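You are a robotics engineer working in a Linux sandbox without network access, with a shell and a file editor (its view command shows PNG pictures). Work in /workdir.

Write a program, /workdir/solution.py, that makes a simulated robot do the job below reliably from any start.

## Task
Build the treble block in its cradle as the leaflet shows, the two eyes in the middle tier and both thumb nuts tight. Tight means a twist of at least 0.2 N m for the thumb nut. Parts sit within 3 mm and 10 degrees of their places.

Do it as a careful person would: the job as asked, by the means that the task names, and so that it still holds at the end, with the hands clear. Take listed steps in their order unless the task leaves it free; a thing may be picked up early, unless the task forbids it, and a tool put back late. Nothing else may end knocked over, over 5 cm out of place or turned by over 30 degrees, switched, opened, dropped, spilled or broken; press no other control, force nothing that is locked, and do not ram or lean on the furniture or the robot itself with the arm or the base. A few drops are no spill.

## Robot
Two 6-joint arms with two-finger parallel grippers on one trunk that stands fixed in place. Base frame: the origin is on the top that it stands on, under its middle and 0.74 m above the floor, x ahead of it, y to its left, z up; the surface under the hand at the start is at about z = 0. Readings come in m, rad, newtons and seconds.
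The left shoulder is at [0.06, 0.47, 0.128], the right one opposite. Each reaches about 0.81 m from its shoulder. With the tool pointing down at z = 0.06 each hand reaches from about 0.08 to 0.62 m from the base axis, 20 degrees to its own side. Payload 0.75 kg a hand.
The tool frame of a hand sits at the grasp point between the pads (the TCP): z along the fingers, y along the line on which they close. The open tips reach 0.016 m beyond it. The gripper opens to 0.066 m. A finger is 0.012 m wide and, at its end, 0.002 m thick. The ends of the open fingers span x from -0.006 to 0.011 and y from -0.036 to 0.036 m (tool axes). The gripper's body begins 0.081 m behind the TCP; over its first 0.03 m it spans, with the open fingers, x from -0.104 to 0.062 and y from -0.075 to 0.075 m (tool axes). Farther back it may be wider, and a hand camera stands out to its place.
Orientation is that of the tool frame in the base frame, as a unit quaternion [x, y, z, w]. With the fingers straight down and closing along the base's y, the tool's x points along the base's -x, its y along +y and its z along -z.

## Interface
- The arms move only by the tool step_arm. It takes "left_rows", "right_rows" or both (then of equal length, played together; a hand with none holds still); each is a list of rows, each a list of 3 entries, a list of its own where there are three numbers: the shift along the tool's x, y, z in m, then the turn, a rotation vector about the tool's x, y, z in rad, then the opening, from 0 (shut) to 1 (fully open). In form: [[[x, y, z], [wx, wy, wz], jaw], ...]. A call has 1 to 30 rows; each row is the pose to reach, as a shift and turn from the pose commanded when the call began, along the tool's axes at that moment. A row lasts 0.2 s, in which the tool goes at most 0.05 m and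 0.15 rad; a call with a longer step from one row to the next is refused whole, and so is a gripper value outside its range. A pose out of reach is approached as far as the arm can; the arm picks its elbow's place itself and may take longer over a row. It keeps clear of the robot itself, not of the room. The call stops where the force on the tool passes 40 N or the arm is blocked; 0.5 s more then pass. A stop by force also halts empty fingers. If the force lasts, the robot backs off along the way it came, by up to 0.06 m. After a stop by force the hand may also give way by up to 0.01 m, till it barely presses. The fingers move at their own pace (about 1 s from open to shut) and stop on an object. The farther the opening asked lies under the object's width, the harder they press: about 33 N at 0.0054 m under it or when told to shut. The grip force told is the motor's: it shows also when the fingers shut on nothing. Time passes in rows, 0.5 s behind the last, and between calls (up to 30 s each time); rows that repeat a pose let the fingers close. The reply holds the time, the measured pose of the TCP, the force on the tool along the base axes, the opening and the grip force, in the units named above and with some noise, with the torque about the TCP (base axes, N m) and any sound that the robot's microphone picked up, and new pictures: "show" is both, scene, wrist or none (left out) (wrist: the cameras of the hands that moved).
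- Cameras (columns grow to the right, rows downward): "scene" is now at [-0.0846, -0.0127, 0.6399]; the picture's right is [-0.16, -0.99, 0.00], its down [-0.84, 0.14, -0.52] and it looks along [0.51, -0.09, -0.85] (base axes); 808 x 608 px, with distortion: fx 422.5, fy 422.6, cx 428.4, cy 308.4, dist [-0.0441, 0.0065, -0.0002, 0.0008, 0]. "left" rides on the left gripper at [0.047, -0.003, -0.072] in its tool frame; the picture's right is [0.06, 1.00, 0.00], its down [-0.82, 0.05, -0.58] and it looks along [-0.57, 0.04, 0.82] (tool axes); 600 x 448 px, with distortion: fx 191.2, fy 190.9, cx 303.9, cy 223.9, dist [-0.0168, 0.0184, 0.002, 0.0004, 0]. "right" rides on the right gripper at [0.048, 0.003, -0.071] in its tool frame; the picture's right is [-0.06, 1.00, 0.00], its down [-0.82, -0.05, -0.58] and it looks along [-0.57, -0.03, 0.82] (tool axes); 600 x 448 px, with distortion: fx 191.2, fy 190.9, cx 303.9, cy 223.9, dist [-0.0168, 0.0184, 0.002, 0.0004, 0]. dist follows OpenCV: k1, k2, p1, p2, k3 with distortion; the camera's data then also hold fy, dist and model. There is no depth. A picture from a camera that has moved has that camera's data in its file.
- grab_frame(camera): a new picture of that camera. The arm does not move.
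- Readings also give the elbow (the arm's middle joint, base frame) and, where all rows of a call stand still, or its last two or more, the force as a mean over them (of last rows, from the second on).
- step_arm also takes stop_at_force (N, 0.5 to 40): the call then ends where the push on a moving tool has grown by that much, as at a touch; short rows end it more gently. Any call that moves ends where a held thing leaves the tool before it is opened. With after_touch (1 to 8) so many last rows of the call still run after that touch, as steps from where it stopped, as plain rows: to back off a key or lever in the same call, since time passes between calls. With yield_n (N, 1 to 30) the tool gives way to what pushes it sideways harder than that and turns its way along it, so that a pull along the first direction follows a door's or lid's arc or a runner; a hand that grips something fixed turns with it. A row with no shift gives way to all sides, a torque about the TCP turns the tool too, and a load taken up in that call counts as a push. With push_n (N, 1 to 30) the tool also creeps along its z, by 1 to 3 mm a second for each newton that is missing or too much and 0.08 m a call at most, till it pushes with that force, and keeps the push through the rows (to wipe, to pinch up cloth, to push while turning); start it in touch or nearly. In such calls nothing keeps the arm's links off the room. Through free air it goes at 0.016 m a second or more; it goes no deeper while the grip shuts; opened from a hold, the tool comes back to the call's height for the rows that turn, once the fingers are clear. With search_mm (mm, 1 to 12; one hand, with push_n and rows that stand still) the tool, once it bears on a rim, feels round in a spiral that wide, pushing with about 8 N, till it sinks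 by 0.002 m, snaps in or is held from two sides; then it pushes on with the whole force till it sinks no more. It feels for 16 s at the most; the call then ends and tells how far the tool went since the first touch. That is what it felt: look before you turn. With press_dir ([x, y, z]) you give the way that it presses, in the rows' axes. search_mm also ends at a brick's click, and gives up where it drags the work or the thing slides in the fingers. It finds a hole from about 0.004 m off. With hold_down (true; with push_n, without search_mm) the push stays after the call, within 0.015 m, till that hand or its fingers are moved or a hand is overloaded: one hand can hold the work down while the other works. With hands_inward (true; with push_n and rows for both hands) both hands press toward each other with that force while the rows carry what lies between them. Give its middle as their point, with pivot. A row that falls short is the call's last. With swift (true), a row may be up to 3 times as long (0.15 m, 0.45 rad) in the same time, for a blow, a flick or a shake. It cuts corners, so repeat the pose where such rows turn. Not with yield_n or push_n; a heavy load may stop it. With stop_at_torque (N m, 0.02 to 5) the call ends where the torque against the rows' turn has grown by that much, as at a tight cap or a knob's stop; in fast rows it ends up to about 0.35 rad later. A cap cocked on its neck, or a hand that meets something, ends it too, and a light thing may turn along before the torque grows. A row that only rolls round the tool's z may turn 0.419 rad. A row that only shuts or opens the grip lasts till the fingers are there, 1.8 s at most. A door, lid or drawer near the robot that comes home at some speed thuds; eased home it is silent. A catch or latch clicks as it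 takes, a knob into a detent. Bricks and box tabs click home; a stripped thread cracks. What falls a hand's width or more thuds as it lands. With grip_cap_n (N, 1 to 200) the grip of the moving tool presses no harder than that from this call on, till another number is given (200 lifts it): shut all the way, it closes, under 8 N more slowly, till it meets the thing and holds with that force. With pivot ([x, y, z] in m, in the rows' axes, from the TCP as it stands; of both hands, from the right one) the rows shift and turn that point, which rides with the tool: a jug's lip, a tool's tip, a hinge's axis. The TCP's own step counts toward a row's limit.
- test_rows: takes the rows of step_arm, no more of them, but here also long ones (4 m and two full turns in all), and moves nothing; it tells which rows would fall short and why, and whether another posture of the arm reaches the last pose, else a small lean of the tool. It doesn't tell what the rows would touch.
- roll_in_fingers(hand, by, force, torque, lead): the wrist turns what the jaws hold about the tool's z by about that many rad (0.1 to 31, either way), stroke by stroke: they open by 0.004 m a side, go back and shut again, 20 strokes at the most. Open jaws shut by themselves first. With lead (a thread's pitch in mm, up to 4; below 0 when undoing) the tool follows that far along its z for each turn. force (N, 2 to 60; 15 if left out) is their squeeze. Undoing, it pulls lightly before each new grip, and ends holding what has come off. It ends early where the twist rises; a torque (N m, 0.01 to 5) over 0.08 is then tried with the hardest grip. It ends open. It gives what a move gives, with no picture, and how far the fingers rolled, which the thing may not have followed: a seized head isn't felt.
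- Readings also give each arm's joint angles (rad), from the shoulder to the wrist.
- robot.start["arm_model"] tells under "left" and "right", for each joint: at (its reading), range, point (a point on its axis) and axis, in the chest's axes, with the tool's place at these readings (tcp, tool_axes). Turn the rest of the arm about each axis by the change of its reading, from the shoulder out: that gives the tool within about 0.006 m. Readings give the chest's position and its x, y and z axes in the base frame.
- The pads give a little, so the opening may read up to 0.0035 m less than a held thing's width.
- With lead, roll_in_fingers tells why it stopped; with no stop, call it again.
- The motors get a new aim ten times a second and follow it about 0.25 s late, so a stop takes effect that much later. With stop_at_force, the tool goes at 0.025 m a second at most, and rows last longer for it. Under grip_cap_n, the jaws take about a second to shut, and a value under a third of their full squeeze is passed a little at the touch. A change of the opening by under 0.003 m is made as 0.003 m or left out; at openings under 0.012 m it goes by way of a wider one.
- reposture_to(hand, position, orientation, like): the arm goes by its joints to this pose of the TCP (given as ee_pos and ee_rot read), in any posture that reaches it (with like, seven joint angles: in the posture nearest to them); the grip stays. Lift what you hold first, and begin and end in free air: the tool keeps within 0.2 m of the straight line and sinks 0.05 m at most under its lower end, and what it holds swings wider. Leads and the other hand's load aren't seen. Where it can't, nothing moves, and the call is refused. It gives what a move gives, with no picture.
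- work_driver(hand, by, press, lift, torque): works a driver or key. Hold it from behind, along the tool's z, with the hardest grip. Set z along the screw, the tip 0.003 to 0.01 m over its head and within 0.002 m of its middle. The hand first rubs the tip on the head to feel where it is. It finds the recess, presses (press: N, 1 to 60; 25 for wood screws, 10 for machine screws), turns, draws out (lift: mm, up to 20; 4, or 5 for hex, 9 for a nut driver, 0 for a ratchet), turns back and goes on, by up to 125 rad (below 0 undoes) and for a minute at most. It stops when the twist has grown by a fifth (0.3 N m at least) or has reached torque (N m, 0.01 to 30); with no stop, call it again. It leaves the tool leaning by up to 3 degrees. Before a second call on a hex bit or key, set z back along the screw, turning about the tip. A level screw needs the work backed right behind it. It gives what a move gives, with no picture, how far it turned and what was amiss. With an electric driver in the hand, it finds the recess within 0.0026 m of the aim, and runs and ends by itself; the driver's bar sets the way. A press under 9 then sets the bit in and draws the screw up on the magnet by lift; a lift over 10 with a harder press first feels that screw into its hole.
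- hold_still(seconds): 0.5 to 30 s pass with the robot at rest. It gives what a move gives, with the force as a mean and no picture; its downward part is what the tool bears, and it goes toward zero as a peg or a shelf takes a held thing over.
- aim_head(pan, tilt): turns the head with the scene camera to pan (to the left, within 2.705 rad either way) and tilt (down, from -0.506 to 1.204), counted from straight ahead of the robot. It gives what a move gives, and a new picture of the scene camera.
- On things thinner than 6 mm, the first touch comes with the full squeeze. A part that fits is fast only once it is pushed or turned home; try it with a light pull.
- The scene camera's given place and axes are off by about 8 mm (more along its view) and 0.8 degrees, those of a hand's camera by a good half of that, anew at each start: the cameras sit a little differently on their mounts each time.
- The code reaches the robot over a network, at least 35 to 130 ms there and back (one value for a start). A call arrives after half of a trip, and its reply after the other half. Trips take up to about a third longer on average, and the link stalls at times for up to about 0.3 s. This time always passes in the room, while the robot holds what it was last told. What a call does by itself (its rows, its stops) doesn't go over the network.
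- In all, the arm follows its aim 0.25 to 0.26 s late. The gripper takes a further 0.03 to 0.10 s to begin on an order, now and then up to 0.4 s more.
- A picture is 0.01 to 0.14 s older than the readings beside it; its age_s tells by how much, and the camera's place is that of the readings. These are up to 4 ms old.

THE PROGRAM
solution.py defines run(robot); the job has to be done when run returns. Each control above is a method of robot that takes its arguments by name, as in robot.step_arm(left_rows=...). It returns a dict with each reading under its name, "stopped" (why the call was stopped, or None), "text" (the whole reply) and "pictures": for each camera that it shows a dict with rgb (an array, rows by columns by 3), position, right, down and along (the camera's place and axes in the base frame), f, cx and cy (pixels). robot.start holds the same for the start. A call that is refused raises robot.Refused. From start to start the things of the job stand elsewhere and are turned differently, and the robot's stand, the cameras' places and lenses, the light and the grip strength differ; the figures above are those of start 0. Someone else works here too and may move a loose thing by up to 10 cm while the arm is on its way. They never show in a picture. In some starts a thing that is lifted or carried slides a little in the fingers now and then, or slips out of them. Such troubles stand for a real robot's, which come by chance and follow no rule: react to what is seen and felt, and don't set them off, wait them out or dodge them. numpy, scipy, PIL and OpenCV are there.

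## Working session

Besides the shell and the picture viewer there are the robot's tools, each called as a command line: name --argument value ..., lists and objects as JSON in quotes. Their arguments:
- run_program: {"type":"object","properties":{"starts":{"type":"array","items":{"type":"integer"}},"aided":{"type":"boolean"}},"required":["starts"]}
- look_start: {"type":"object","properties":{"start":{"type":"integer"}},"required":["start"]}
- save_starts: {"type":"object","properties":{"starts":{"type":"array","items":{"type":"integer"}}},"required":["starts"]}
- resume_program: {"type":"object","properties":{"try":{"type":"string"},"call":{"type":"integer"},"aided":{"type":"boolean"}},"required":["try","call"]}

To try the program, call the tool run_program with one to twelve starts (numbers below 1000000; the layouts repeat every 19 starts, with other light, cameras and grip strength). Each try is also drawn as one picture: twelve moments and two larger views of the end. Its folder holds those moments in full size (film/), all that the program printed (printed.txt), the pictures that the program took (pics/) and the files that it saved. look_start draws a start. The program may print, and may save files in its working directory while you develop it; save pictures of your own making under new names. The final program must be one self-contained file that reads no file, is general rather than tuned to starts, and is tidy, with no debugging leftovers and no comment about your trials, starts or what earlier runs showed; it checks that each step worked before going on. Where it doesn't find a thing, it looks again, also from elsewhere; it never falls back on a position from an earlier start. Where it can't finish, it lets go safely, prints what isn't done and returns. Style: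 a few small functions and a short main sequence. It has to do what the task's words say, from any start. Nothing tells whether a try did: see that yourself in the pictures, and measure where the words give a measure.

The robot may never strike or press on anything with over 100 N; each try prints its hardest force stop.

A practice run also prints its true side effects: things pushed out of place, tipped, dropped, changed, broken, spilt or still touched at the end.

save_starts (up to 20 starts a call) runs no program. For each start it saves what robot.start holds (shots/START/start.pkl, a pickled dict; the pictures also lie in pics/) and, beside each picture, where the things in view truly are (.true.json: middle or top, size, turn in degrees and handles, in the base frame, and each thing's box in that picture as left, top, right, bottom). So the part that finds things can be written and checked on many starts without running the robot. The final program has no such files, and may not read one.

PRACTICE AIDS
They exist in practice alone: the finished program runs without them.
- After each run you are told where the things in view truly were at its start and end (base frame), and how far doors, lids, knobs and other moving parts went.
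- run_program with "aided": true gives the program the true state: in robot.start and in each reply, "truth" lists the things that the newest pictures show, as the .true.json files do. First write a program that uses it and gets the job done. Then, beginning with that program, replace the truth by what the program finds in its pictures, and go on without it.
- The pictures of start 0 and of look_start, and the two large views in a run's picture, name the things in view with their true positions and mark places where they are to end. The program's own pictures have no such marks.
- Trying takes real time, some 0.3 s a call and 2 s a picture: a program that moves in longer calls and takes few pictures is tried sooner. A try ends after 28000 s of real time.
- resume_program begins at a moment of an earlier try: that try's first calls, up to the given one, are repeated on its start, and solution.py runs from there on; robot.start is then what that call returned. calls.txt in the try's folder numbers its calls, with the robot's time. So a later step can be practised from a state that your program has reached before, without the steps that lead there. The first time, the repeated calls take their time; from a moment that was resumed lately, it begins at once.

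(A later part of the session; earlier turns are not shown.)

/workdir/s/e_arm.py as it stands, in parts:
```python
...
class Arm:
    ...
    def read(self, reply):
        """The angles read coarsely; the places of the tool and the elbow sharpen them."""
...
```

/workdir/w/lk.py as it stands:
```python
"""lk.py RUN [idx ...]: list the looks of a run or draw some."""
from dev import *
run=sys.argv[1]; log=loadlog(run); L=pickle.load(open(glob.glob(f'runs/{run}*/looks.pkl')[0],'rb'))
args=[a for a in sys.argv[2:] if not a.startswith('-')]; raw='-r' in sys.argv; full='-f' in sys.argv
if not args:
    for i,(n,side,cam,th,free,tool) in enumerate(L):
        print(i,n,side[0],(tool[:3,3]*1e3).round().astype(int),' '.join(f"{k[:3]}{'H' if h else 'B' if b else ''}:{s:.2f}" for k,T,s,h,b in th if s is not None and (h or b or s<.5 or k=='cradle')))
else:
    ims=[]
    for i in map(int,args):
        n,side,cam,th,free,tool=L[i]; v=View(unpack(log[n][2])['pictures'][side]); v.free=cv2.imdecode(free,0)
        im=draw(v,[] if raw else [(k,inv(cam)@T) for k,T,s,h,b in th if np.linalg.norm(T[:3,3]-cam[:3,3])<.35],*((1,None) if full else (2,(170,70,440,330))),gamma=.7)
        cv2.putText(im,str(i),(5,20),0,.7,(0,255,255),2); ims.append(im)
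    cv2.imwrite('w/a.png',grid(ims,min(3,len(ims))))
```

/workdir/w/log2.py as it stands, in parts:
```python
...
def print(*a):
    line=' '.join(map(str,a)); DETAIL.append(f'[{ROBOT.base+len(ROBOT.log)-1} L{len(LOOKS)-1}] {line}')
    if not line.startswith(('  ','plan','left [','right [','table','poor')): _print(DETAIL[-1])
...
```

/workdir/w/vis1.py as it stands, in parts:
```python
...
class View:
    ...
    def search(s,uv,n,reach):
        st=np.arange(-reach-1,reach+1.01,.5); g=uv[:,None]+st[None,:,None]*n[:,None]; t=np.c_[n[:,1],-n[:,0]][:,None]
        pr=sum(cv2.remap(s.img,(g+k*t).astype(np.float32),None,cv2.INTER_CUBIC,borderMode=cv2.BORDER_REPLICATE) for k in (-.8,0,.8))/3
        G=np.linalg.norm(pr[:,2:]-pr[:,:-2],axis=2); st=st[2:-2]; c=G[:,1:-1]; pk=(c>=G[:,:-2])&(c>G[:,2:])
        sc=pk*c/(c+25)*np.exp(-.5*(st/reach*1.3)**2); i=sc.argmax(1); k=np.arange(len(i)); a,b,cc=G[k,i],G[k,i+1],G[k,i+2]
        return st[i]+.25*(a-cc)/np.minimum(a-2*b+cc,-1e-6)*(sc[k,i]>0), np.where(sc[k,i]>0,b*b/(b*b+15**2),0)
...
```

run_program --starts '[139,140,141,142,143,144]'

```text
start 139: the program ran to its end; ended at 1587 s after 532 calls; force stops 0; side effects: none; picture: runs/040_start139/film.png
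truly, at the start (base frame, m): bolted cheek middle [0.536, 0.235, 0.054], turned -78.0 degrees; wooden spacer middle [0.215, 0.079, 0.009], turned -17.0 degrees; wooden spacer middle [0.347, 0.382, 0.009], turned 120.0 degrees; sheave bush middle [0.17, -0.328, 0.008], turned -9.0 degrees; block sheave middle [0.497, -0.01, 0.008], turned -114.0 degrees; block partition middle [0.286, -0.266, 0.005], turned 25.0 degrees; large eye spacer middle [0.302, -0.021, 0.009], turned -20.0 degrees; small eye spacer middle [0.301, 0.087, 0.009], turned -66.0 degrees; sheave bush middle [0.506, -0.258, 0.008], turned -144.0 degrees; block sheave middle [0.295, -0.107, 0.008], turned 66.0 degrees; block partition middle [0.413, -0.498, 0.005], turned 6.0 degrees; wooden spacer middle [0.239, 0.208, 0.009], turned 116.0 degrees; wooden spacer middle [0.44, 0.35, 0.009], turned 164.0 degrees; sheave bush middle [0.407, -0.226, 0.008], turned 137.0 degrees; block sheave middle [0.43, -0.351, 0.008], turned 147.0 degrees; strapped cheek middle [0.358, 0.215, 0.007], turned 11.0 degrees
truly, at the end (base frame, m): bolted cheek middle [0.39, -0.07, 0.066], turned -91.0 degrees; wooden spacer middle [0.39, -0.119, 0.032], turned -91.0 degrees; wooden spacer middle [0.39, -0.119, 0.086], turned -91.0 degrees; block sheave middle [0.39, -0.07, 0.086], turned -130.0 degrees; block partition middle [0.39, -0.07, 0.073], turned -91.0 degrees; large eye spacer middle [0.389, -0.139, 0.059], turned -91.0 degrees; small eye spacer middle [0.392, -0.009, 0.059], turned 88.0 degrees; block sheave middle [0.39, -0.071, 0.032], turned 80.0 degrees; block partition middle [0.39, -0.071, 0.046], turned -91.0 degrees; wooden spacer middle [0.391, -0.022, 0.086], turned 90.0 degrees; wooden spacer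 middle [0.391, -0.022, 0.032], turned 89.0 degrees; block sheave middle [0.39, -0.071, 0.059], turned 72.0 degrees; strapped cheek middle [0.39, -0.07, 0.102], turned 89.0 degrees; thumb nut middle [0.391, -0.024, 0.115], turned 16.0 degrees; thumb nut middle [0.389, -0.116, 0.115], turned 72.0 degrees
[270 L106] wiggle wooden spacer 20 7.2 [-0.6 -0.3 -2.   2.1 -4.3 -2. ] [ 0.9 -3.9  3.7]
[314 L125] slid? bush 0.75 0.57 [-0.1 -0.1  0.5  0.6 -2.1 -0.1]
[435 L158] tight after 9 4.7 [0.24 0.31] 25.0
[526 L174] tight after 10 4.8 [0.24 0.26 0.29] 24.9
[528 L174] The block is built and both nuts are tight.
real 1611 cpu 71

start 140: the program ran to its end; ended at 1536 s after 502 calls; force stops 0; side effects: none; picture: runs/040_start140/film.png
truly, at the start (base frame, m): bolted cheek middle [0.374, 0.31, 0.054], turned -4.0 degrees; wooden spacer middle [0.486, 0.287, 0.009], turned 99.0 degrees; wooden spacer middle [0.238, 0.003, 0.009], turned -93.0 degrees; sheave bush middle [0.422, -0.209, 0.008], turned -9.0 degrees; block sheave middle [0.312, -0.3, 0.008], turned 72.0 degrees; block partition middle [0.567, -0.444, 0.005], turned -2.0 degrees; large eye spacer middle [0.39, 0.492, 0.009], turned -2.0 degrees; small eye spacer middle [0.366, 0.422, 0.009], turned -89.0 degrees; sheave bush middle [0.105, -0.164, 0.008], turned -65.0 degrees; block sheave middle [0.478, -0.14, 0.008], turned 20.0 degrees; block partition middle [0.226, -0.149, 0.005], turned 42.0 degrees; wooden spacer middle [0.254, 0.186, 0.009], turned -89.0 degrees; wooden spacer middle [0.536, 0.106, 0.009], turned -60.0 degrees; sheave bush middle [0.383, -0.361, 0.008], turned 8.0 degrees; block sheave middle [0.16, -0.338, 0.008], turned -145.0 degrees; strapped cheek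 middle [0.273, 0.431, 0.007], turned 85.0 degrees
truly, at the end (base frame, m): bolted cheek middle [0.39, -0.021, 0.066], turned -91.0 degrees; wooden spacer middle [0.391, 0.028, 0.086], turned 89.0 degrees; wooden spacer middle [0.389, -0.07, 0.032], turned -90.0 degrees; block sheave middle [0.389, -0.021, 0.032], turned -52.0 degrees; block partition middle [0.39, -0.02, 0.073], turned 89.0 degrees; large eye spacer middle [0.389, -0.089, 0.059], turned -91.0 degrees; small eye spacer middle [0.391, 0.041, 0.059], turned 90.0 degrees; block sheave middle [0.39, -0.021, 0.086], turned -11.0 degrees; block partition middle [0.391, -0.02, 0.046], turned -91.0 degrees; wooden spacer middle [0.391, 0.028, 0.032], turned 89.0 degrees; wooden spacer middle [0.389, -0.07, 0.086], turned -91.0 degrees; block sheave middle [0.39, -0.021, 0.059], turned 65.0 degrees; strapped cheek middle [0.39, -0.021, 0.102], turned -91.0 degrees; thumb nut middle [0.391, 0.025, 0.115], turned -37.0 degrees; thumb nut middle [0.39, -0.067, 0.115], turned 172.0 degrees
[126 L35] pressed 18 13 7.4 [  0.9  -0.5   1.7   8.2  -4.9 284.4] [-11.9  -9.4   9.2]
[127 L36] after [  1.1  -0.3   2.1  -2.8  -3.9 289.7] 0.84
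[129 L36] pressed 24 13 2.1 [  0.5  -1.5   0.7   6.5  -7.  276.4] [-12.3  -9.6  16.4]
[130 L37] slid? sheave 0.84 0.56 [-0.6  0.   0.  -6.5 24.  -1.9]
[130 L38] after [  0.1  -1.    1.4 -16.1  21.5 294.2] 0.89
[135 L40] Trying again, as the partition is not where it was
[137 L41] examine partition [ 0.229 -0.074  0.008] 3
[139 L43] fit partition 1.31 (array([ 0.229, -0.074,  0.   ]), 'tilt 0')
[170 L58] wiggle small eye 47 5.5 [ 0.9 -0.1 -4.3 13.1 -5.6  0.2] [ 2.7 -6.4  5. ]
[305 L113] slid? bush 0.84 0.58 [-0.9  0.4  1.1 -3.2 48.6 -1.5]
[343 L131] slid? strapped cheek 0.88 0.40 [-0.3  0.1 -2.7  8.3 -9.2  0.8]
[343 L132] wiggle strapped cheek 3 5.4 [-1.1  0.3 -0.3  6.7  4.7  6.7] [-0.6 -0.6  2.3]
[411 L146] tight after 8 5.7 [0.3] 25.9
[429 L152] slid? nut 0.77 0.21 [ -0.8  -0.2  -0.7   2.9 -15.6  -0. ]
[429 L153] wiggle nut 0 5.9 [ 2.7  1.3 -1.  -8.5  5.9 -4.1] [ 9.9 11.5 17.7]
[496 L162] tight after 9 4.1 [0.1  0.28] 26.0
[498 L162] The block is built and both nuts are tight.
real 1652 cpu 70

start 141: the program ran to its end; ended at 1791 s after 566 calls; force stops 0; side effects: none; picture: runs/040_start141/film.png
truly, at the start (base frame, m): bolted cheek middle [0.377, 0.201, 0.054], turned 39.0 degrees; wooden spacer middle [0.513, 0.211, 0.009], turned -136.0 degrees; wooden spacer middle [0.525, 0.109, 0.009], turned 91.0 degrees; sheave bush middle [0.556, -0.168, 0.008], turned -168.0 degrees; block sheave middle [0.354, -0.141, 0.008], turned 68.0 degrees; block partition middle [0.462, -0.151, 0.005], turned 87.0 degrees; large eye spacer middle [0.221, 0.237, 0.009], turned 101.0 degrees; small eye spacer middle [0.321, 0.371, 0.009], turned -50.0 degrees; sheave bush middle [0.135, -0.05, 0.008], turned -177.0 degrees; block sheave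 middle [0.162, -0.305, 0.008], turned -42.0 degrees; block partition middle [0.233, 0.035, 0.005], turned 141.0 degrees; wooden spacer middle [0.371, 0.53, 0.009], turned 102.0 degrees; wooden spacer middle [0.115, 0.352, 0.009], turned 121.0 degrees; sheave bush middle [0.551, -0.246, 0.008], turned -89.0 degrees; block sheave middle [0.262, -0.288, 0.008], turned 45.0 degrees; strapped cheek middle [0.541, 0.322, 0.007], turned 44.0 degrees
truly, at the end (base frame, m): bolted cheek middle [0.39, 0.03, 0.066], turned 89.0 degrees; wooden spacer middle [0.389, -0.019, 0.032], turned -92.0 degrees; wooden spacer middle [0.391, 0.079, 0.086], turned 90.0 degrees; block sheave middle [0.39, 0.029, 0.032], turned 108.0 degrees; block partition middle [0.39, 0.03, 0.073], turned 89.0 degrees; large eye spacer middle [0.389, -0.039, 0.059], turned -91.0 degrees; small eye spacer middle [0.391, 0.091, 0.059], turned 89.0 degrees; block sheave middle [0.39, 0.03, 0.086], turned 164.0 degrees; block partition middle [0.39, 0.029, 0.046], turned -91.0 degrees; wooden spacer middle [0.391, 0.078, 0.032], turned 89.0 degrees; wooden spacer middle [0.389, -0.019, 0.086], turned -92.0 degrees; block sheave middle [0.39, 0.03, 0.059], turned -79.0 degrees; strapped cheek middle [0.39, 0.029, 0.102], turned 89.0 degrees; thumb nut middle [0.39, -0.016, 0.115], turned -101.0 degrees; thumb nut middle [0.391, 0.076, 0.115], turned -124.0 degrees
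[67 L18] slid? wooden spacer 0.84 0.00 [  -4.6    0.5   -1.5   -2.5 -146.6   -2.3]
[67 L19] wiggle wooden spacer 57 12.2 [   5.2   -0.4    8.8  -12.8 -157.7    3. ] [-3.5  1.9  8.6]
[70 L20] slid? wooden spacer 0.56 0.23 [   0.3    0.1    1.3    1.7 -109.8   -8.6]
[70 L21] wiggle wooden spacer 57 8.2 [   7.8    1.4   -7.     6.6 -295.6   11.8] [-5.8  3.9 -0.5]
[95 L30] Trying again, as the bush is not where it was
[100 L31] examine bush [ 0.09  -0.015  0.008] 2
[105 L33] fit bush 1.25 (array([ 0.09 , -0.015,  0.   ]), 'tilt 0')
[168 L62] slid? partition 0.80 0.20 [-0.   0.2  2.6 12.1 23.9 -0.1]
[190 L73] wiggle small eye 47 5.3 [ 0.5  0.8 -2.9  6.9 -5.   1.4] [ 0.5 -0.8  1.2]
[210 L83] wiggle large eye 47 7.0 [-0.5 -1.3 -0.6 -3.5  1.6  0.9] [-1.9  2.1  0.6]
[243 L94] slid? sheave 0.85 0.59 [ -0.8  -0.3   1.1 -22.   67.7 -10.4]
[259 L102] slid? partition 0.85 0.28 [  0.5  -0.1   1.3  -8.9 -46.5  -3. ]
[259 L103] Trying again, as the partition has slipped
[264 L104] examine partition [ 0.46  -0.15   0.008] 3
[266 L106] fit partition 1.48 (array([ 0.46, -0.15,  0.  ]), 'tilt 0')
[301 L125] slid? wooden spacer 0.86 0.45 [-0.3 -0.1 -0.4  2.  23.7  9.2]
[301 L126] wiggle wooden spacer 20 7.4 [ 0.3 -0.1 -2.4 30.5 -5.  -7.3] [ 2.4 -4.6  4.6]
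[367 L154] slid? strapped cheek 0.85 0.29 [-0.   0.   2.5  7.1 11.5 -1.6]
[399 L168] slid? nut 0.78 0.56 [-0.7  0.  -0.6  2.6 70.8 -0. ]
[458 L179] tight after 8 5.6 [0.29] 31.3
[470 L183] slid? nut 0.90 0.71 [ 0.3 -0.2 -0.9  1.6 27.9 -0.1]
[478 L190] wiggle nut 0 7.2 [ 1.1  2.9  6.2 -6.2  0.9 -0.8] [ 8.1  7.5 14.4]
[479 L191] wiggle nut 0 6.2 [ -0.3   0.8  -0.1 -23.4   7.7  -3.4] [12.7 16.  17.7]
[559 L201] tight after 10 4.3 [0.19 0.26 0.33] 32.2
[561 L201] The block is built and both nuts are tight.
real 1894 cpu 83

start 142: the program ran to its end; ended at 1803 s after 568 calls; force stops 0; side effects: none; picture: runs/040_start142/film.png
truly, at the start (base frame, m): bolted cheek middle [0.45, 0.158, 0.054], turned -144.0 degrees; wooden spacer middle [0.141, 0.365, 0.009], turned -53.0 degrees; wooden spacer middle [0.251, 0.323, 0.009], turned 12.0 degrees; sheave bush middle [0.055, -0.271, 0.008], turned 68.0 degrees; block sheave middle [0.257, -0.357, 0.008], turned 140.0 degrees; block partition middle [0.375, -0.248, 0.005], turned -78.0 degrees; large eye spacer middle [0.383, 0.332, 0.009], turned -65.0 degrees; small eye spacer middle [0.171, 0.143, 0.009], turned 12.0 degrees; sheave bush middle [0.155, 0.047, 0.008], turned 143.0 degrees; block sheave middle [0.113, -0.129, 0.008], turned 67.0 degrees; block partition middle [0.492, -0.236, 0.005], turned -98.0 degrees; wooden spacer middle [0.226, -0.015, 0.009], turned -151.0 degrees; wooden spacer middle [0.186, 0.24, 0.009], turned 171.0 degrees; sheave bush middle [0.62, -0.308, 0.008], turned 110.0 degrees; block sheave middle [0.243, -0.114, 0.008], turned -30.0 degrees; strapped cheek middle [0.276, 0.161, 0.007], turned -70.0 degrees
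truly, at the end (base frame, m): bolted cheek middle [0.34, -0.02, 0.066], turned -91.0 degrees; wooden spacer middle [0.339, -0.069, 0.086], turned -91.0 degrees; wooden spacer middle [0.341, 0.028, 0.086], turned 89.0 degrees; block sheave middle [0.339, -0.02, 0.059], turned 34.0 degrees; block partition middle [0.34, -0.02, 0.046], turned 89.0 degrees; large eye spacer middle [0.338, -0.089, 0.059], turned -92.0 degrees; small eye spacer middle [0.341, 0.041, 0.059], turned 89.0 degrees; block sheave middle [0.34, -0.021, 0.087], turned 27.0 degrees; block partition middle [0.34, -0.02, 0.073], turned 89.0 degrees; wooden spacer middle [0.34, -0.069, 0.032], turned -91.0 degrees; wooden spacer middle [0.341, 0.029, 0.032], turned 89.0 degrees; block sheave middle [0.341, -0.02, 0.032], turned 29.0 degrees; strapped cheek middle [0.34, -0.02, 0.102], turned -91.0 degrees; thumb nut middle [0.339, -0.066, 0.115], turned -159.0 degrees; thumb nut middle [0.341, 0.026, 0.115], turned 162.0 degrees
[108 L30] Trying again, as the sheave is not where it was
[113 L31] examine sheave [ 0.05  -0.076  0.008] 1
[116 L32] fit sheave 1.35 (array([ 0.05 , -0.075,  0.   ]), 'tilt 0')
[134 L39] pressed 18 5 2.4 [ 0.1  0.2 -0.8 -1.1  3.3 -2.8] [-10.2 -14.1   8.3]
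[135 L40] after [ 1.   0.  -0.9  8.  -5.2 -2.4] 0.58
[281 L108] wiggle wooden spacer 20 7.4 [ 1.3 -0.3 -2.8  4.3 -8.8  3.5] [-3.7  6.5  0.6]
[353 L138] pressed 18 7 14.7 [-0.5  0.5 10.7  7.2  6.2 -5.6] [-9.7 -9.3  9.9]
[354 L139] after [-0.   0.1 12.8  6.6  5.  -1.2] 0.72
[356 L139] pressed 24 7 12.8 [ 0.   1.4  1.6 16.6  4.2  1.3] [-7.9 -5.8 11.3]
[357 L140] after [-0.   0.7  1.6  1.9  0.5 -3.3] 0.80
[359 L140] pressed 24 7 1.6 [-0.1  0.6  0.5 13.7  1.1 -3.2] [-9.5 -8.5 13.6]
[360 L141] after [-0.5  0.5  1.  -0.2 -4.   3.1] 0.81
[379 L150] wiggle strapped cheek 3 7.4 [ 0.1  0.7 -2.9  3.7  0.1 -4.4] [ 3.6 -6.8  7.1]
[468 L170] tight after 8 5.1 [0.3] 33.0
[485 L176] slid? nut 0.81 0.49 [ 0.6  0.2 -2.4 -0.2  1.5 -0. ]
[485 L177] wiggle nut 0 6.4 [  0.5   0.6   5.7 -10.7   7.4   3. ] [ 0.7 -1.8 10.8]
[492 L180] slid? nut 0.73 0.28 [ -1.3  -0.1  -1.5  -0.6 -17.7  -0. ]
[492 L181] wiggle nut 0 5.5 [-0.8  1.2 -0.5 -7.5  3.7  2.5] [ 1.8  0.  10.2]
[562 L190] tight after 9 5.8 [0.28 0.34] 32.7
[564 L190] The block is built and both nuts are tight.
real 1930 cpu 74

start 143: the program ran to its end; ended at 1870 s after 589 calls; force stops 0; side effects: none; picture: runs/040_start143/film.png
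truly, at the start (base frame, m): bolted cheek middle [0.328, 0.391, 0.054], turned -113.0 degrees; wooden spacer middle [0.223, 0.083, 0.009], turned -136.0 degrees; wooden spacer middle [0.281, -0.082, 0.009], turned -143.0 degrees; sheave bush middle [0.29, -0.265, 0.008], turned -111.0 degrees; block sheave middle [0.159, -0.12, 0.008], turned 127.0 degrees; block partition middle [0.458, -0.077, 0.005], turned 179.0 degrees; large eye spacer middle [0.459, 0.411, 0.009], turned -134.0 degrees; small eye spacer middle [0.28, 0.58, 0.009], turned 114.0 degrees; sheave bush middle [0.396, -0.174, 0.008], turned -16.0 degrees; block sheave middle [0.292, -0.173, 0.008], turned -139.0 degrees; block partition middle [0.478, 0.04, 0.005], turned -69.0 degrees; wooden spacer middle [0.221, 0.497, 0.009], turned -18.0 degrees; wooden spacer middle [0.184, 0.185, 0.009], turned -136.0 degrees; sheave bush middle [0.512, -0.162, 0.008], turned -41.0 degrees; block sheave middle [0.163, -0.232, 0.008], turned 178.0 degrees; strapped cheek middle [0.338, 0.244, 0.007], turned -165.0 degrees
truly, at the end (base frame, m): bolted cheek middle [0.34, 0.08, 0.066], turned -91.0 degrees; wooden spacer middle [0.341, 0.129, 0.032], turned 86.0 degrees; wooden spacer middle [0.339, 0.031, 0.032], turned -91.0 degrees; block sheave middle [0.34, 0.08, 0.059], turned -42.0 degrees; block partition middle [0.34, 0.08, 0.073], turned -91.0 degrees; large eye spacer middle [0.339, 0.012, 0.059], turned -90.0 degrees; small eye spacer middle [0.341, 0.141, 0.059], turned 89.0 degrees; block sheave middle [0.339, 0.08, 0.032], turned -94.0 degrees; block partition middle [0.34, 0.08, 0.046], turned -91.0 degrees; wooden spacer middle [0.339, 0.031, 0.086], turned -91.0 degrees; wooden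 spacer middle [0.341, 0.129, 0.086], turned 89.0 degrees; block sheave middle [0.34, 0.08, 0.086], turned 15.0 degrees; strapped cheek middle [0.34, 0.08, 0.102], turned 89.0 degrees; thumb nut middle [0.341, 0.126, 0.115], turned -118.0 degrees; thumb nut middle [0.339, 0.034, 0.115], turned -65.0 degrees
[49 L6] Trying again, as the wooden spacer is not where it was
[54 L7] examine wooden spacer [0.22  0.243 0.008] 3
[57 L9] fit wooden spacer 1.51 (array([0.22 , 0.242, 0.   ]), 'tilt 0')
[65 L13] slid? wooden spacer 0.81 0.63 [  0.1   0.5  -0.9   0.9  48.2 -56.1]
[70 L17] slid? wooden spacer 0.70 0.34 [  0.5   0.3  -2.1  11.8 -86.4 -64.9]
[70 L18] wiggle wooden spacer 74 5.6 [ -0.4   0.5   6.4 -30.5 -84.2  54.5] [-5.1  5.8  4. ]
[73 L19] slid? wooden spacer 0.67 0.21 [-1.3  0.2 -3.2  8.5 62.6 13.3]
[73 L20] wiggle wooden spacer 74 6.2 [  0.1   0.9   2.6 -26.  -32.7  51.4] [-0.1 -2.2  9.1]
[76 L21] slid? wooden spacer 0.88 0.00 [-0. -0.  0.  0.  0.  0.]
[76 L22] Trying again, as the wooden spacer has slipped
[79 L22] examine wooden spacer [0.341 0.126 0.032] 3
[82 L24] fit wooden spacer 1.36 (array([0.34 , 0.127, 0.025]), 'tilt 1')
[82 L24] on posts wooden spacer [ 0.7  0.8  0.9 17.6 -3.5 81.5]
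[91 L28] slid? wooden spacer 0.92 0.35 [-2.3 -0.1 -0.2 -7.3 81.6 10.8]
[108 L35] slid? bush 0.72 0.57 [-0.8  0.1  1.1 -3.9 51.9 -0.2]
[111 L38] slid? bush 0.92 0.69 [ 0.1 -0.  -0.2 -1.3 10.1 -0.1]
[256 L96] slid? sheave 0.82 0.58 [-0.7  0.  -0.6 -3.2 51.7 -0.6]
[265 L100] pressed 18 11 1.9 [ -0.9   0.2   0.1  -2.    5.2 298.9] [-8.1 13.1  9. ]
[266 L101] slid? sheave 0.89 0.66 [-0.4 -0.1  0.1  1.8  2.5  0.4]
[266 L102] after [ -0.4   0.7   0.1  -5.3   1.4 300.6] 0.97
[367 L144] pressed 18 9 14.1 [ -0.2  -0.3   9.8   1.4  10.6 303.1] [-2.8 -3.6 14. ]
[368 L145] after [ -0.    0.1  10.8   0.9   6.2 298.7] 0.73
[370 L145] pressed 24 9 10.8 [ -0.6   0.6   2.3  18.2   8.  301.4] [-12.  -15.1  11.8]
[371 L146] after [ -0.3  -0.3   2.3   9.5   2.3 303.2] 0.86
[373 L146] pressed 24 9 2.3 [ -0.5   0.7  -0.1  16.8  10.9 301.1] [-11.2 -13.6  12.9]
[374 L147] after [ -0.4  -0.   -0.3  11.6   5.3 304.2] 0.86
[403 L158] slid? nut 0.76 0.59 [-0.7 -0.  -0.  -1.9 55.4 -0. ]
[405 L160] slid? nut 0.71 0.37 [  1.4   0.1   0.4  -0.4 -65.5   0.3]
[477 L176] tight after 8 4.9 [0.3] 33.1
[583 L197] tight after 10 5.6 [0.12 0.26 0.33] 33.1
[585 L197] The block is built and both nuts are tight.
real 1919 cpu 92

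start 144: the program ran to its end; ended at 1726 s after 560 calls; force stops 0; side effects: none; picture: runs/040_start144/film.png
truly, at the start (base frame, m): bolted cheek middle [0.21, 0.355, 0.054], turned 133.0 degrees; wooden spacer middle [0.1, 0.006, 0.009], turned 39.0 degrees; wooden spacer middle [0.488, 0.153, 0.009], turned -10.0 degrees; sheave bush middle [0.211, -0.33, 0.008], turned -1.0 degrees; block sheave middle [0.348, 0.115, 0.008], turned -51.0 degrees; block partition middle [0.34, -0.259, 0.005], turned -56.0 degrees; large eye spacer middle [0.456, 0.326, 0.009], turned 14.0 degrees; small eye spacer middle [0.354, 0.367, 0.009], turned -77.0 degrees; sheave bush middle [0.168, -0.296, 0.008], turned -8.0 degrees; block sheave middle [0.257, 0.033, 0.008], turned 57.0 degrees; block partition middle [0.514, -0.34, 0.005], turned -52.0 degrees; wooden spacer middle [0.249, 0.168, 0.009], turned -167.0 degrees; wooden spacer middle [0.292, 0.246, 0.009], turned -125.0 degrees; sheave bush middle [0.204, -0.036, 0.008], turned 136.0 degrees; block sheave middle [0.216, -0.119, 0.008], turned 105.0 degrees; strapped cheek middle [0.466, 0.012, 0.007], turned -44.0 degrees
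truly, at the end (base frame, m): bolted cheek middle [0.34, -0.021, 0.066], turned -91.0 degrees; wooden spacer middle [0.339, -0.069, 0.032], turned -91.0 degrees; wooden spacer middle [0.339, -0.069, 0.086], turned -90.0 degrees; block sheave middle [0.34, -0.021, 0.086], turned 8.0 degrees; block partition middle [0.34, -0.021, 0.073], turned -91.0 degrees; large eye spacer middle [0.339, -0.089, 0.059], turned -91.0 degrees; small eye spacer middle [0.341, 0.041, 0.059], turned 89.0 degrees; block sheave middle [0.34, -0.022, 0.059], turned 86.0 degrees; block partition middle [0.341, -0.021, 0.046], turned 89.0 degrees; wooden spacer middle [0.341, 0.028, 0.086], turned 89.0 degrees; wooden spacer middle [0.341, 0.029, 0.032], turned 89.0 degrees; block sheave middle [0.341, -0.02, 0.032], turned 89.0 degrees; strapped cheek middle [0.34, -0.021, 0.102], turned -91.0 degrees; thumb nut middle [0.341, 0.025, 0.115], turned 79.0 degrees; thumb nut middle [0.34, -0.067, 0.115], turned -141.0 degrees
[48 L7] wiggle bolted cheek 0 3.5 [ 0.2  0.7 -0.3 -0.8 -1.8  2.7] [-6.4  9.7 -1.1]
[56 L11] Trying again, as the wooden spacer is not where it was
[58 L12] examine wooden spacer [0.305 0.219 0.008] 3
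[60 L14] fit wooden spacer 1.40 (array([0.304, 0.219, 0.   ]), 'tilt 0')
[67 L18] slid? wooden spacer 0.93 0.53 [ 0.9 -0.3 -0.6 -3.3 -3.4 57.9]
[72 L22] slid? wooden spacer 0.83 0.39 [  -0.5   -0.    -0.     0.5 -109.5   60.1]
[72 L23] wiggle wooden spacer 74 3.8 [   1.1   -0.4    1.1   -0.5 -101.8  -47.5] [ 4.9 -8.3  7.2]
[98 L34] wiggle wooden spacer 74 6.6 [ 0.2  0.1 -2.8 -3.6 -2.5  2.8] [ 0.5 -0.1  2.9]
[294 L119] wiggle wooden spacer 20 6.9 [  0.6  -0.8  -3.6 -10.   -4.2   0.6] [5.2 4.8 5.4]
[469 L168] tight after 11 5.5 [0.18 0.13 0.28 0.28] 27.8
[481 L173] slid? nut 0.88 0.31 [ -0.3   0.3   3.8  -6.1 -11.4   0.1]
[486 L177] slid? nut 0.89 0.64 [  0.4   0.   -0.7  -0.4 -32.2   0.4]
[486 L178] wiggle nut 0 5.7 [  0.4  -0.7   5.5  18.2 -16.5  -1.8] [ 3.7  3.  11.2]
[487 L179] slid? nut 0.83 0.66 [-0.8 -0.3 -0.  -1.2 16.1 -0.2]
[487 L180] wiggle nut 0 5.5 [ 0.   0.4 -0.6  3.8  1.  -8.3] [-10.1 -16.1  -4. ]
[554 L189] tight after 9 4.7 [0.28 0.29] 28.5
[556 L189] The block is built and both nuts are tight.
real 1839 cpu 82
```

```bash
cd /workdir; rm -rf /tmp/s_bak8; cp -r s /tmp/s_bak8; for s in 141 143 144; do echo == $s; awk '/STEP 1 wooden/,/STEP 3 bush/' runs/040_start$s/detail.txt | cut -c1-150; done
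```

```text
== 141
[50 L8]   STEP 1 wooden spacer
[50 L8] plan wooden spacer 3.2 left direct w 54 lean -15 drop 0 take 0.4 put 0.6 [0.37 0.53]
[53 L9]   pick [0.6 0.8 1.9] share 0.77
[54 L10]   pick [0.7 0.2 1.1] share 0.88
[55 L10]   width 51.6 of 53.6 31.8
[59 L13]   line 101 [-0.7 -1.   2.1 -6.1  5.5  6.4] 0.82
[60 L14]   line 101 [-1.   1.1  1.2 -0.3  0.6 -1.9] 0.81
[61 L15]   line 101 [-0.   0.2 -0.  -1.9 -0.4  3.7] 0.83
[62 L15]   lower 87 [-0.6 -0.3 -0.1 -4.5 -1.8 -2. ] [ 2.7 -1.8  6.2]
[63 L16]   line 88 [-0.5  0.5 -1.7 -0.7  0.2 -5.4] 0.85
[64 L17]   line 88 [-0.   0.7 -1.7  2.  -2.3 -0.5] 0.84
[65 L17]   lower 74 [-0.6  0.5  1.5 -1.4  1.8 -3. ] [ 2.8 -3.3  5.9]
[66 L17]   lower 57 [-2.5 -0.9 12.2 -9.6 18.7 -4.5] [ 3.1 -1.6 16.5]
[67 L18] slid? wooden spacer 0.84 0.00 [  -4.6    0.5   -1.5   -2.5 -146.6   -2.3]
[67 L19] wiggle wooden spacer 57 12.2 [   5.2   -0.4    8.8  -12.8 -157.7    3. ] [-3.5  1.9  8.6]
[68 L19]   bear [   5.2   -0.4    8.5  -12.5 -158.1    3. ] [-7.5  7.7 10. ]
[69 L19]   bear [   5.2   -0.7    8.2  -12.5 -158.8    3.1] [-6.5  6.  12.6]
[70 L20] slid? wooden spacer 0.56 0.23 [   0.3    0.1    1.3    1.7 -109.8   -8.6]
[70 L21] wiggle wooden spacer 57 8.2 [   7.8    1.4   -7.     6.6 -295.6   11.8] [-5.8  3.9 -0.5]
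[72 L22]   put [  0.3  -0.2   1.    1.7 -12.    7.1] share 0.70
[73 L22]   STEP 2 wooden spacer
[73 L22] plan wooden spacer 4.4 left direct w 28 lean -35 drop 0 take 1.8 put 0.8 [0.51 0.21]
[76 L23]   pick [0.5 0.3 0.5] share 0.79
[77 L24]   pick [ 0.3 -0.6  1.3] share 0.58
[78 L24]   width 26.6 of 28.0 32.5
[82 L27]   line 101 [ 0.1  0.5 -1.1  3.8  0.9  0.2] 0.79
[83 L27]   lower 87 [ 0.2 -0.3  0.5  3.2 -0.2  0.2] [ 3.4 -5.6  4.9]
[84 L28]   line 88 [0.3 0.1 0.7 1.5 3.1 2.6] 0.77
[85 L28]   lower 74 [ 0.5 -0.4  2.1 -0.1 -0.1  1.7] [ 1.7 -4.2  6. ]
[86 L28]   lower 57 [ 0.6 -0.8  0.  -1.1  1.7 -4. ] [ 1.8 -4.3  5.9]
[87 L28]   lower 38 [ 0.7 -0.8  0.8  0.4  2.5 -4.2] [ 2.2 -4.3  4.2]
[88 L28]   lower 19 [ 0.8 -0.7  0.7  0.7 -0.1 -6.2] [ 1.5 -5.5  5.3]
[89 L28]   lower 0 [ 1.  -0.5  2.3  1.2 -2.3 -7.5] [ 0.5 -4.   5.1]
[91 L29]   put [ 0.5  0.1  0.7 -1.2  3.  -9.6] share 0.88
[92 L29]   STEP 3 bush
== 143
[47 L5]   STEP 1 wooden spacer
[47 L5] plan wooden spacer 2.8 left direct w 28 lean -35 drop 0 take 0.3 put 0.7 [0.19 0.19]
[49 L6] Trying again, as the wooden spacer is not where it was
[54 L7] examine wooden spacer [0.22  0.243 0.008] 3
[57 L9] fit wooden spacer 1.51 (array([0.22 , 0.242, 0.   ]), 'tilt 0')
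[57 L9] plan wooden spacer 3.0 left direct w 54 lean -5 drop 0 take 0.3 put 0.7 [0.23 0.08]
[60 L10]   pick [-0.2  0.7  0.4] share 0.76
[61 L11]   pick [-0.2  0.5 -0.1] share 0.88
[62 L11]   width 51.6 of 53.6 32.8
[65 L13] slid? wooden spacer 0.81 0.63 [  0.1   0.5  -0.9   0.9  48.2 -56.1]
[66 L15]   line 101 [-0.7 -0.4  0.1  0.2  3.7  5.8] 0.71
[67 L15]   lower 87 [-0.2 -0.1 -0.2 -0.6  0.3  2.9] [2.  0.2 5.5]
[68 L16]   line 88 [-0.1  0.3 -1.3  6.7 -0.3  3.2] 0.70
[69 L16]   lower 74 [ -1.   -0.4   5.6  -7.2   5.9 -13. ] [ 6.1 -5.4 15.9]
[70 L17] slid? wooden spacer 0.70 0.34 [  0.5   0.3  -2.1  11.8 -86.4 -64.9]
[70 L18] wiggle wooden spacer 74 5.6 [ -0.4   0.5   6.4 -30.5 -84.2  54.5] [-5.1  5.8  4. ]
[71 L18]   bear [ -0.5   0.5   6.4 -30.3 -84.2  56.5] [-3.1  3.4  9.4]
[72 L18]   bear [ -0.4   0.5   6.2 -30.2 -84.3  56.5] [ 0.   0.1 16.1]
[73 L19] slid? wooden spacer 0.67 0.21 [-1.3  0.2 -3.2  8.5 62.6 13.3]
[73 L20] wiggle wooden spacer 74 6.2 [  0.1   0.9   2.6 -26.  -32.7  51.4] [-0.1 -2.2  9.1]
[74 L20]   lower 58 [-0.1 -0.4 -4.4  5.2 -7.1 -2.7] [ 1.5 -2.4  7.6]
[75 L20]   lower 38 [-0.6 -0.7  3.6  1.6  3.8 -9.9] [-0.3  0.3 18.6]
[76 L21] slid? wooden spacer 0.88 0.00 [-0. -0.  0.  0.  0.  0.]
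[76 L22] Trying again, as the wooden spacer has slipped
[79 L22] examine wooden spacer [0.341 0.126 0.032] 3
[82 L24] fit wooden spacer 1.36 (array([0.34 , 0.127, 0.025]), 'tilt 1')
[82 L24] on posts wooden spacer [ 0.7  0.8  0.9 17.6 -3.5 81.5]
[82 L24]   STEP 2 wooden spacer
[82 L24] plan wooden spacer 3.0 right direct w 28 lean -35 drop 0 take 0.5 put 0.7 [ 0.29 -0.08]
[87 L25]   pick [0.5 0.7 0.2] share 0.88
[88 L26]   pick [ 0.4 -0.6  0. ] share 0.69
[89 L26]   width 26.6 of 28.0 32.6
[91 L28] slid? wooden spacer 0.92 0.35 [-2.3 -0.1 -0.2 -7.3 81.6 10.8]
[92 L30]   line 101 [-0.1  0.8  0.5  1.9  3.3 -0.9] 0.91
[93 L30]   lower 87 [ 0.7  0.7 -1.5  1.5 -5.5  0.2] [1.6 5.2 5.8]
[94 L31]   line 88 [ 0.   0.6 -0.3  1.9 -2.1 -2.8] 0.92
[95 L31]   lower 74 [ 0.6  0.5 -1.1  4.9 -3.9 -3.3] [-2.7 -6.9  2.6]
[96 L31]   lower 55 [-0.1  0.4  0.8  3.  -1.8 -1.6] [0.4 4.5 6. ]
[97 L31]   lower 36 [-0.1  0.4 -0.1  3.3 -1.6 -0.9] [0.7 5.2 5.4]
[98 L31]   lower 18 [ 0.7  0.3 -1.4 -0.4 -4.  -2. ] [-1.5 -3.2  3.4]
[99 L31]   lower 0 [ 0.6  0.2  0.3 -0.2 -0.4 -1.6] [1.7 5.2 5.1]
[101 L32]   put [ 0.1  0.3 -0.4 -3.8  0.9  7.7] share 0.85
[102 L32]   STEP 3 bush
== 144
[51 L8]   STEP 1 wooden spacer
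[51 L8] plan wooden spacer 2.8 left direct w 28 lean -35 drop 0 take 0.3 put 0.6 [0.3  0.25]
[54 L9]   pick [ 0.7 -1.5  2.5] share 0.76
[55 L10]   pick [ 0.4 -0.4  2. ] share 0.73
[56 L11] Trying again, as the wooden spacer is not where it was
[58 L12] examine wooden spacer [0.305 0.219 0.008] 3
[60 L14] fit wooden spacer 1.40 (array([0.304, 0.219, 0.   ]), 'tilt 0')
[60 L14] plan wooden spacer 3.1 left direct w 54 lean -15 drop 0 take 0.3 put 0.6 [0.3  0.22]
[62 L15]   pick [-0.4 -0.4 -2.4] share 0.72
[63 L16]   pick [ 0.2  0.3 -1. ] share 0.69
[64 L16]   width 51.9 of 53.6 28.2
[67 L18] slid? wooden spacer 0.93 0.53 [ 0.9 -0.3 -0.6 -3.3 -3.4 57.9]
[68 L20]   line 101 [-0.   0.3 -0.9 -4.8  6.5 -7.4] 0.78
[69 L20]   lower 87 [-0.9 -0.3 -0.1  0.   0.3 -3.9] [ 2.4 -1.9  5.1]
[70 L21]   line 88 [ -0.1  -0.2  -1.6  -2.   -0.1 -10.1] 0.83
[71 L21]   lower 74 [-0.7  0.5  3.8  0.9  4.9 -3.8] [ 3.  -3.4 12.2]
[72 L22] slid? wooden spacer 0.83 0.39 [  -0.5   -0.    -0.     0.5 -109.5   60.1]
[72 L23] wiggle wooden spacer 74 3.8 [   1.1   -0.4    1.1   -0.5 -101.8  -47.5] [ 4.9 -8.3  7.2]
[73 L23]   lower 56 [-0.4  0.1  1.3  4.5  0.4  2.5] [ 11.2 -17.    0.2]
[74 L23]   lower 38 [0.3 0.3 1.8 3.3 5.1 7. ] [ 1.8 -3.8  5.9]
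[75 L23]   lower 19 [-0.3  0.4  1.3  6.7  4.8 10.1] [-0.6 -0.8  7.8]
[76 L23]   lower 0 [-0.5  0.4  4.8  7.1  3.7 12.1] [-1.2  2.8 13.2]
[78 L24]   put [  0.1   0.1   0.2   0.4 -36.2  -9.7] share 0.91
[79 L24]   STEP 2 wooden spacer
[79 L24] plan wooden spacer 3.3 right direct w 28 lean -35 drop 0 take 0.9 put 0.6 [0.1 0. ]
[85 L25]   pick [ 1.4 -0.5 -1.3] share 0.89
[86 L26]   pick [0.5 0.3 1.4] share 0.93
[87 L26]   width 26.7 of 28.0 27.7
[91 L29]   line 101 [-1.  -0.2  1.4  3.6  6.   7.4] 0.94
[92 L30]   line 101 [-1.   0.4  0.3  2.2 -0.1  1.3] 0.94
[93 L30]   lower 87 [-0.5 -0.   0.5  1.5 -0.3  4.1] [0.3 2.1 5.6]
[94 L31]   line 88 [-0.9 -1.1  0.4 -1.2  0.6  2.2] 0.91
[95 L32]   line 88 [ 1.1  0.2 -1.2 -2.2 -4.4  0.4] 0.90
[96 L33]   line 88 [ 0.2 -0.2  0.5 -0.7 -0.4  0.1] 0.90
[97 L33]   lower 74 [ 0.1  1.8  6.6 11.5  0.1  4.1] [ 0.   6.1 14.2]
[98 L34] wiggle wooden spacer 74 6.6 [ 0.2  0.1 -2.8 -3.6 -2.5  2.8] [ 0.5 -0.1  2.9]
[99 L34]   lower 53 [ 0.   0.1  0.7  0.4 -1.   0.2] [2.3 3.1 7.3]
[100 L34]   lower 36 [-0.4 -0.5  1.4  0.1  1.7  2.8] [1.3 4.  6.3]
[101 L34]   lower 18 [-0.2 -0.2  0.4  1.2  0.7  3.9] [1.2 2.6 6.4]
[102 L34]   lower 0 [-1.  -0.1  0.8 -1.3  1.2  0.8] [2.  1.8 5.8]
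[104 L35]   put [ -0.7  -0.4  -0.6   2.2  -4.3 -11. ] share 0.97
[105 L35]   STEP 3 bush
```

```bash
cd /workdir && cat > w/stats.py <<'E'
import glob,re,collections,sys
S=collections.defaultdict(list)
for d in sorted(glob.glob('runs/03[5-9]*')+glob.glob('runs/04*')):
    try: lines=open(d+'/detail.txt').read().split('\n')
    except: continue
    cur=None
    for l in lines:
        m=re.search(r'\] plan (.+?) ([\d.]+) (left|right) (direct|stopover) w (\d+) lean (-?\d+)',l)
        if m:
            cur=dict(run=d[-3:],kind=m[1],how=m[4],w=int(m[5]),lean=int(m[6]),ev=[]); S[(m[1],m[4],int(m[5]))].append(cur)
        elif cur:
            if 'wiggle' in l: cur['ev'].append('W')
            if 'slid?' in l:
                v=list(map(float,l[l.rindex('[')+1:l.rindex(']')].split())); cur['ev'].append('S' if max(map(abs,v[3:]))>40 else 's')
            if 'Trying again' in l and 'not where' not in l and 'been moved' not in l: cur['ev'].append('T')
for k,v in sorted(S.items()):
    print(k,len(v),' '.join(f"{c['run']}/{c['lean']}:{''.join(c['ev'])}" for c in v if c['ev']))
E
python3 w/stats.py; python3 w/lk.py 040_start141 15 17 18 20 21 22
```

```text
('bolted cheek', 'direct', 12) 20 132/-35:sT 132/-35:sT 144/-15:W
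('bolted cheek', 'stopover', 12) 2 
('bush', 'direct', 19) 53 133/5:s 133/5:s 130/-25:sT 130/-15:S 135/-25:s 137/-35:T 151/-35:s 139/5:s 140/-15:S
('bush', 'stopover', 19) 3 115/-5:s 115/-15:S 143/-5:Ss
('large eye', 'direct', 54) 17 129/-25:W 115/-5:W 137/5:W 141/-25:W
('large eye', 'stopover', 54) 10 
('nut', 'direct', 25) 33 119/0:sWSW 129/0:W 130/0:T 137/0:WW 140/0:sW 141/0:S 141/0:sWW 142/0:sWsW 144/0:ssWsW
('nut', 'stopover', 25) 16 143/0:SS
('partition', 'direct', 58) 35 119/-15:W 119/-15:ssW 141/-15:s 141/-25:ST
('partition', 'stopover', 56) 1 
('partition', 'stopover', 58) 1 
('sheave', 'direct', 52) 52 119/-15:s 119/-15:ss 133/-5:S 133/-35:S 115/-5:s 130/5:s 130/-5:s 149/-5:s 140/-15:s 141/-25:S 143/-15:Ss
('sheave', 'stopover', 52) 3 
('small eye', 'direct', 53) 18 140/-15:W 141/-15:W
('small eye', 'stopover', 53) 4 
('strapped cheek', 'direct', 58) 16 129/35:W 135/-15:s 149/5:s 140/-25:sW 141/-15:s 142/15:W
('strapped cheek', 'stopover', 58) 1 
('wooden spacer', 'direct', 28) 52 119/-35:W 119/5:s 129/-35:W 133/-35:W 135/-35:W 137/-35:W 137/-15:sW 139/-35:W 141/15:sW 142/5:W 143/-35:S 144/-35:W 144/-5:W
('wooden spacer', 'direct', 54) 18 119/-15:SWW 129/-25:SW 133/5:SWSW 141/-15:SWSW 143/-5:SSWSWsT 144/-15:SSW
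('wooden spacer', 'stopover', 28) 14 
('wooden spacer', 'stopover', 54) 3 
```

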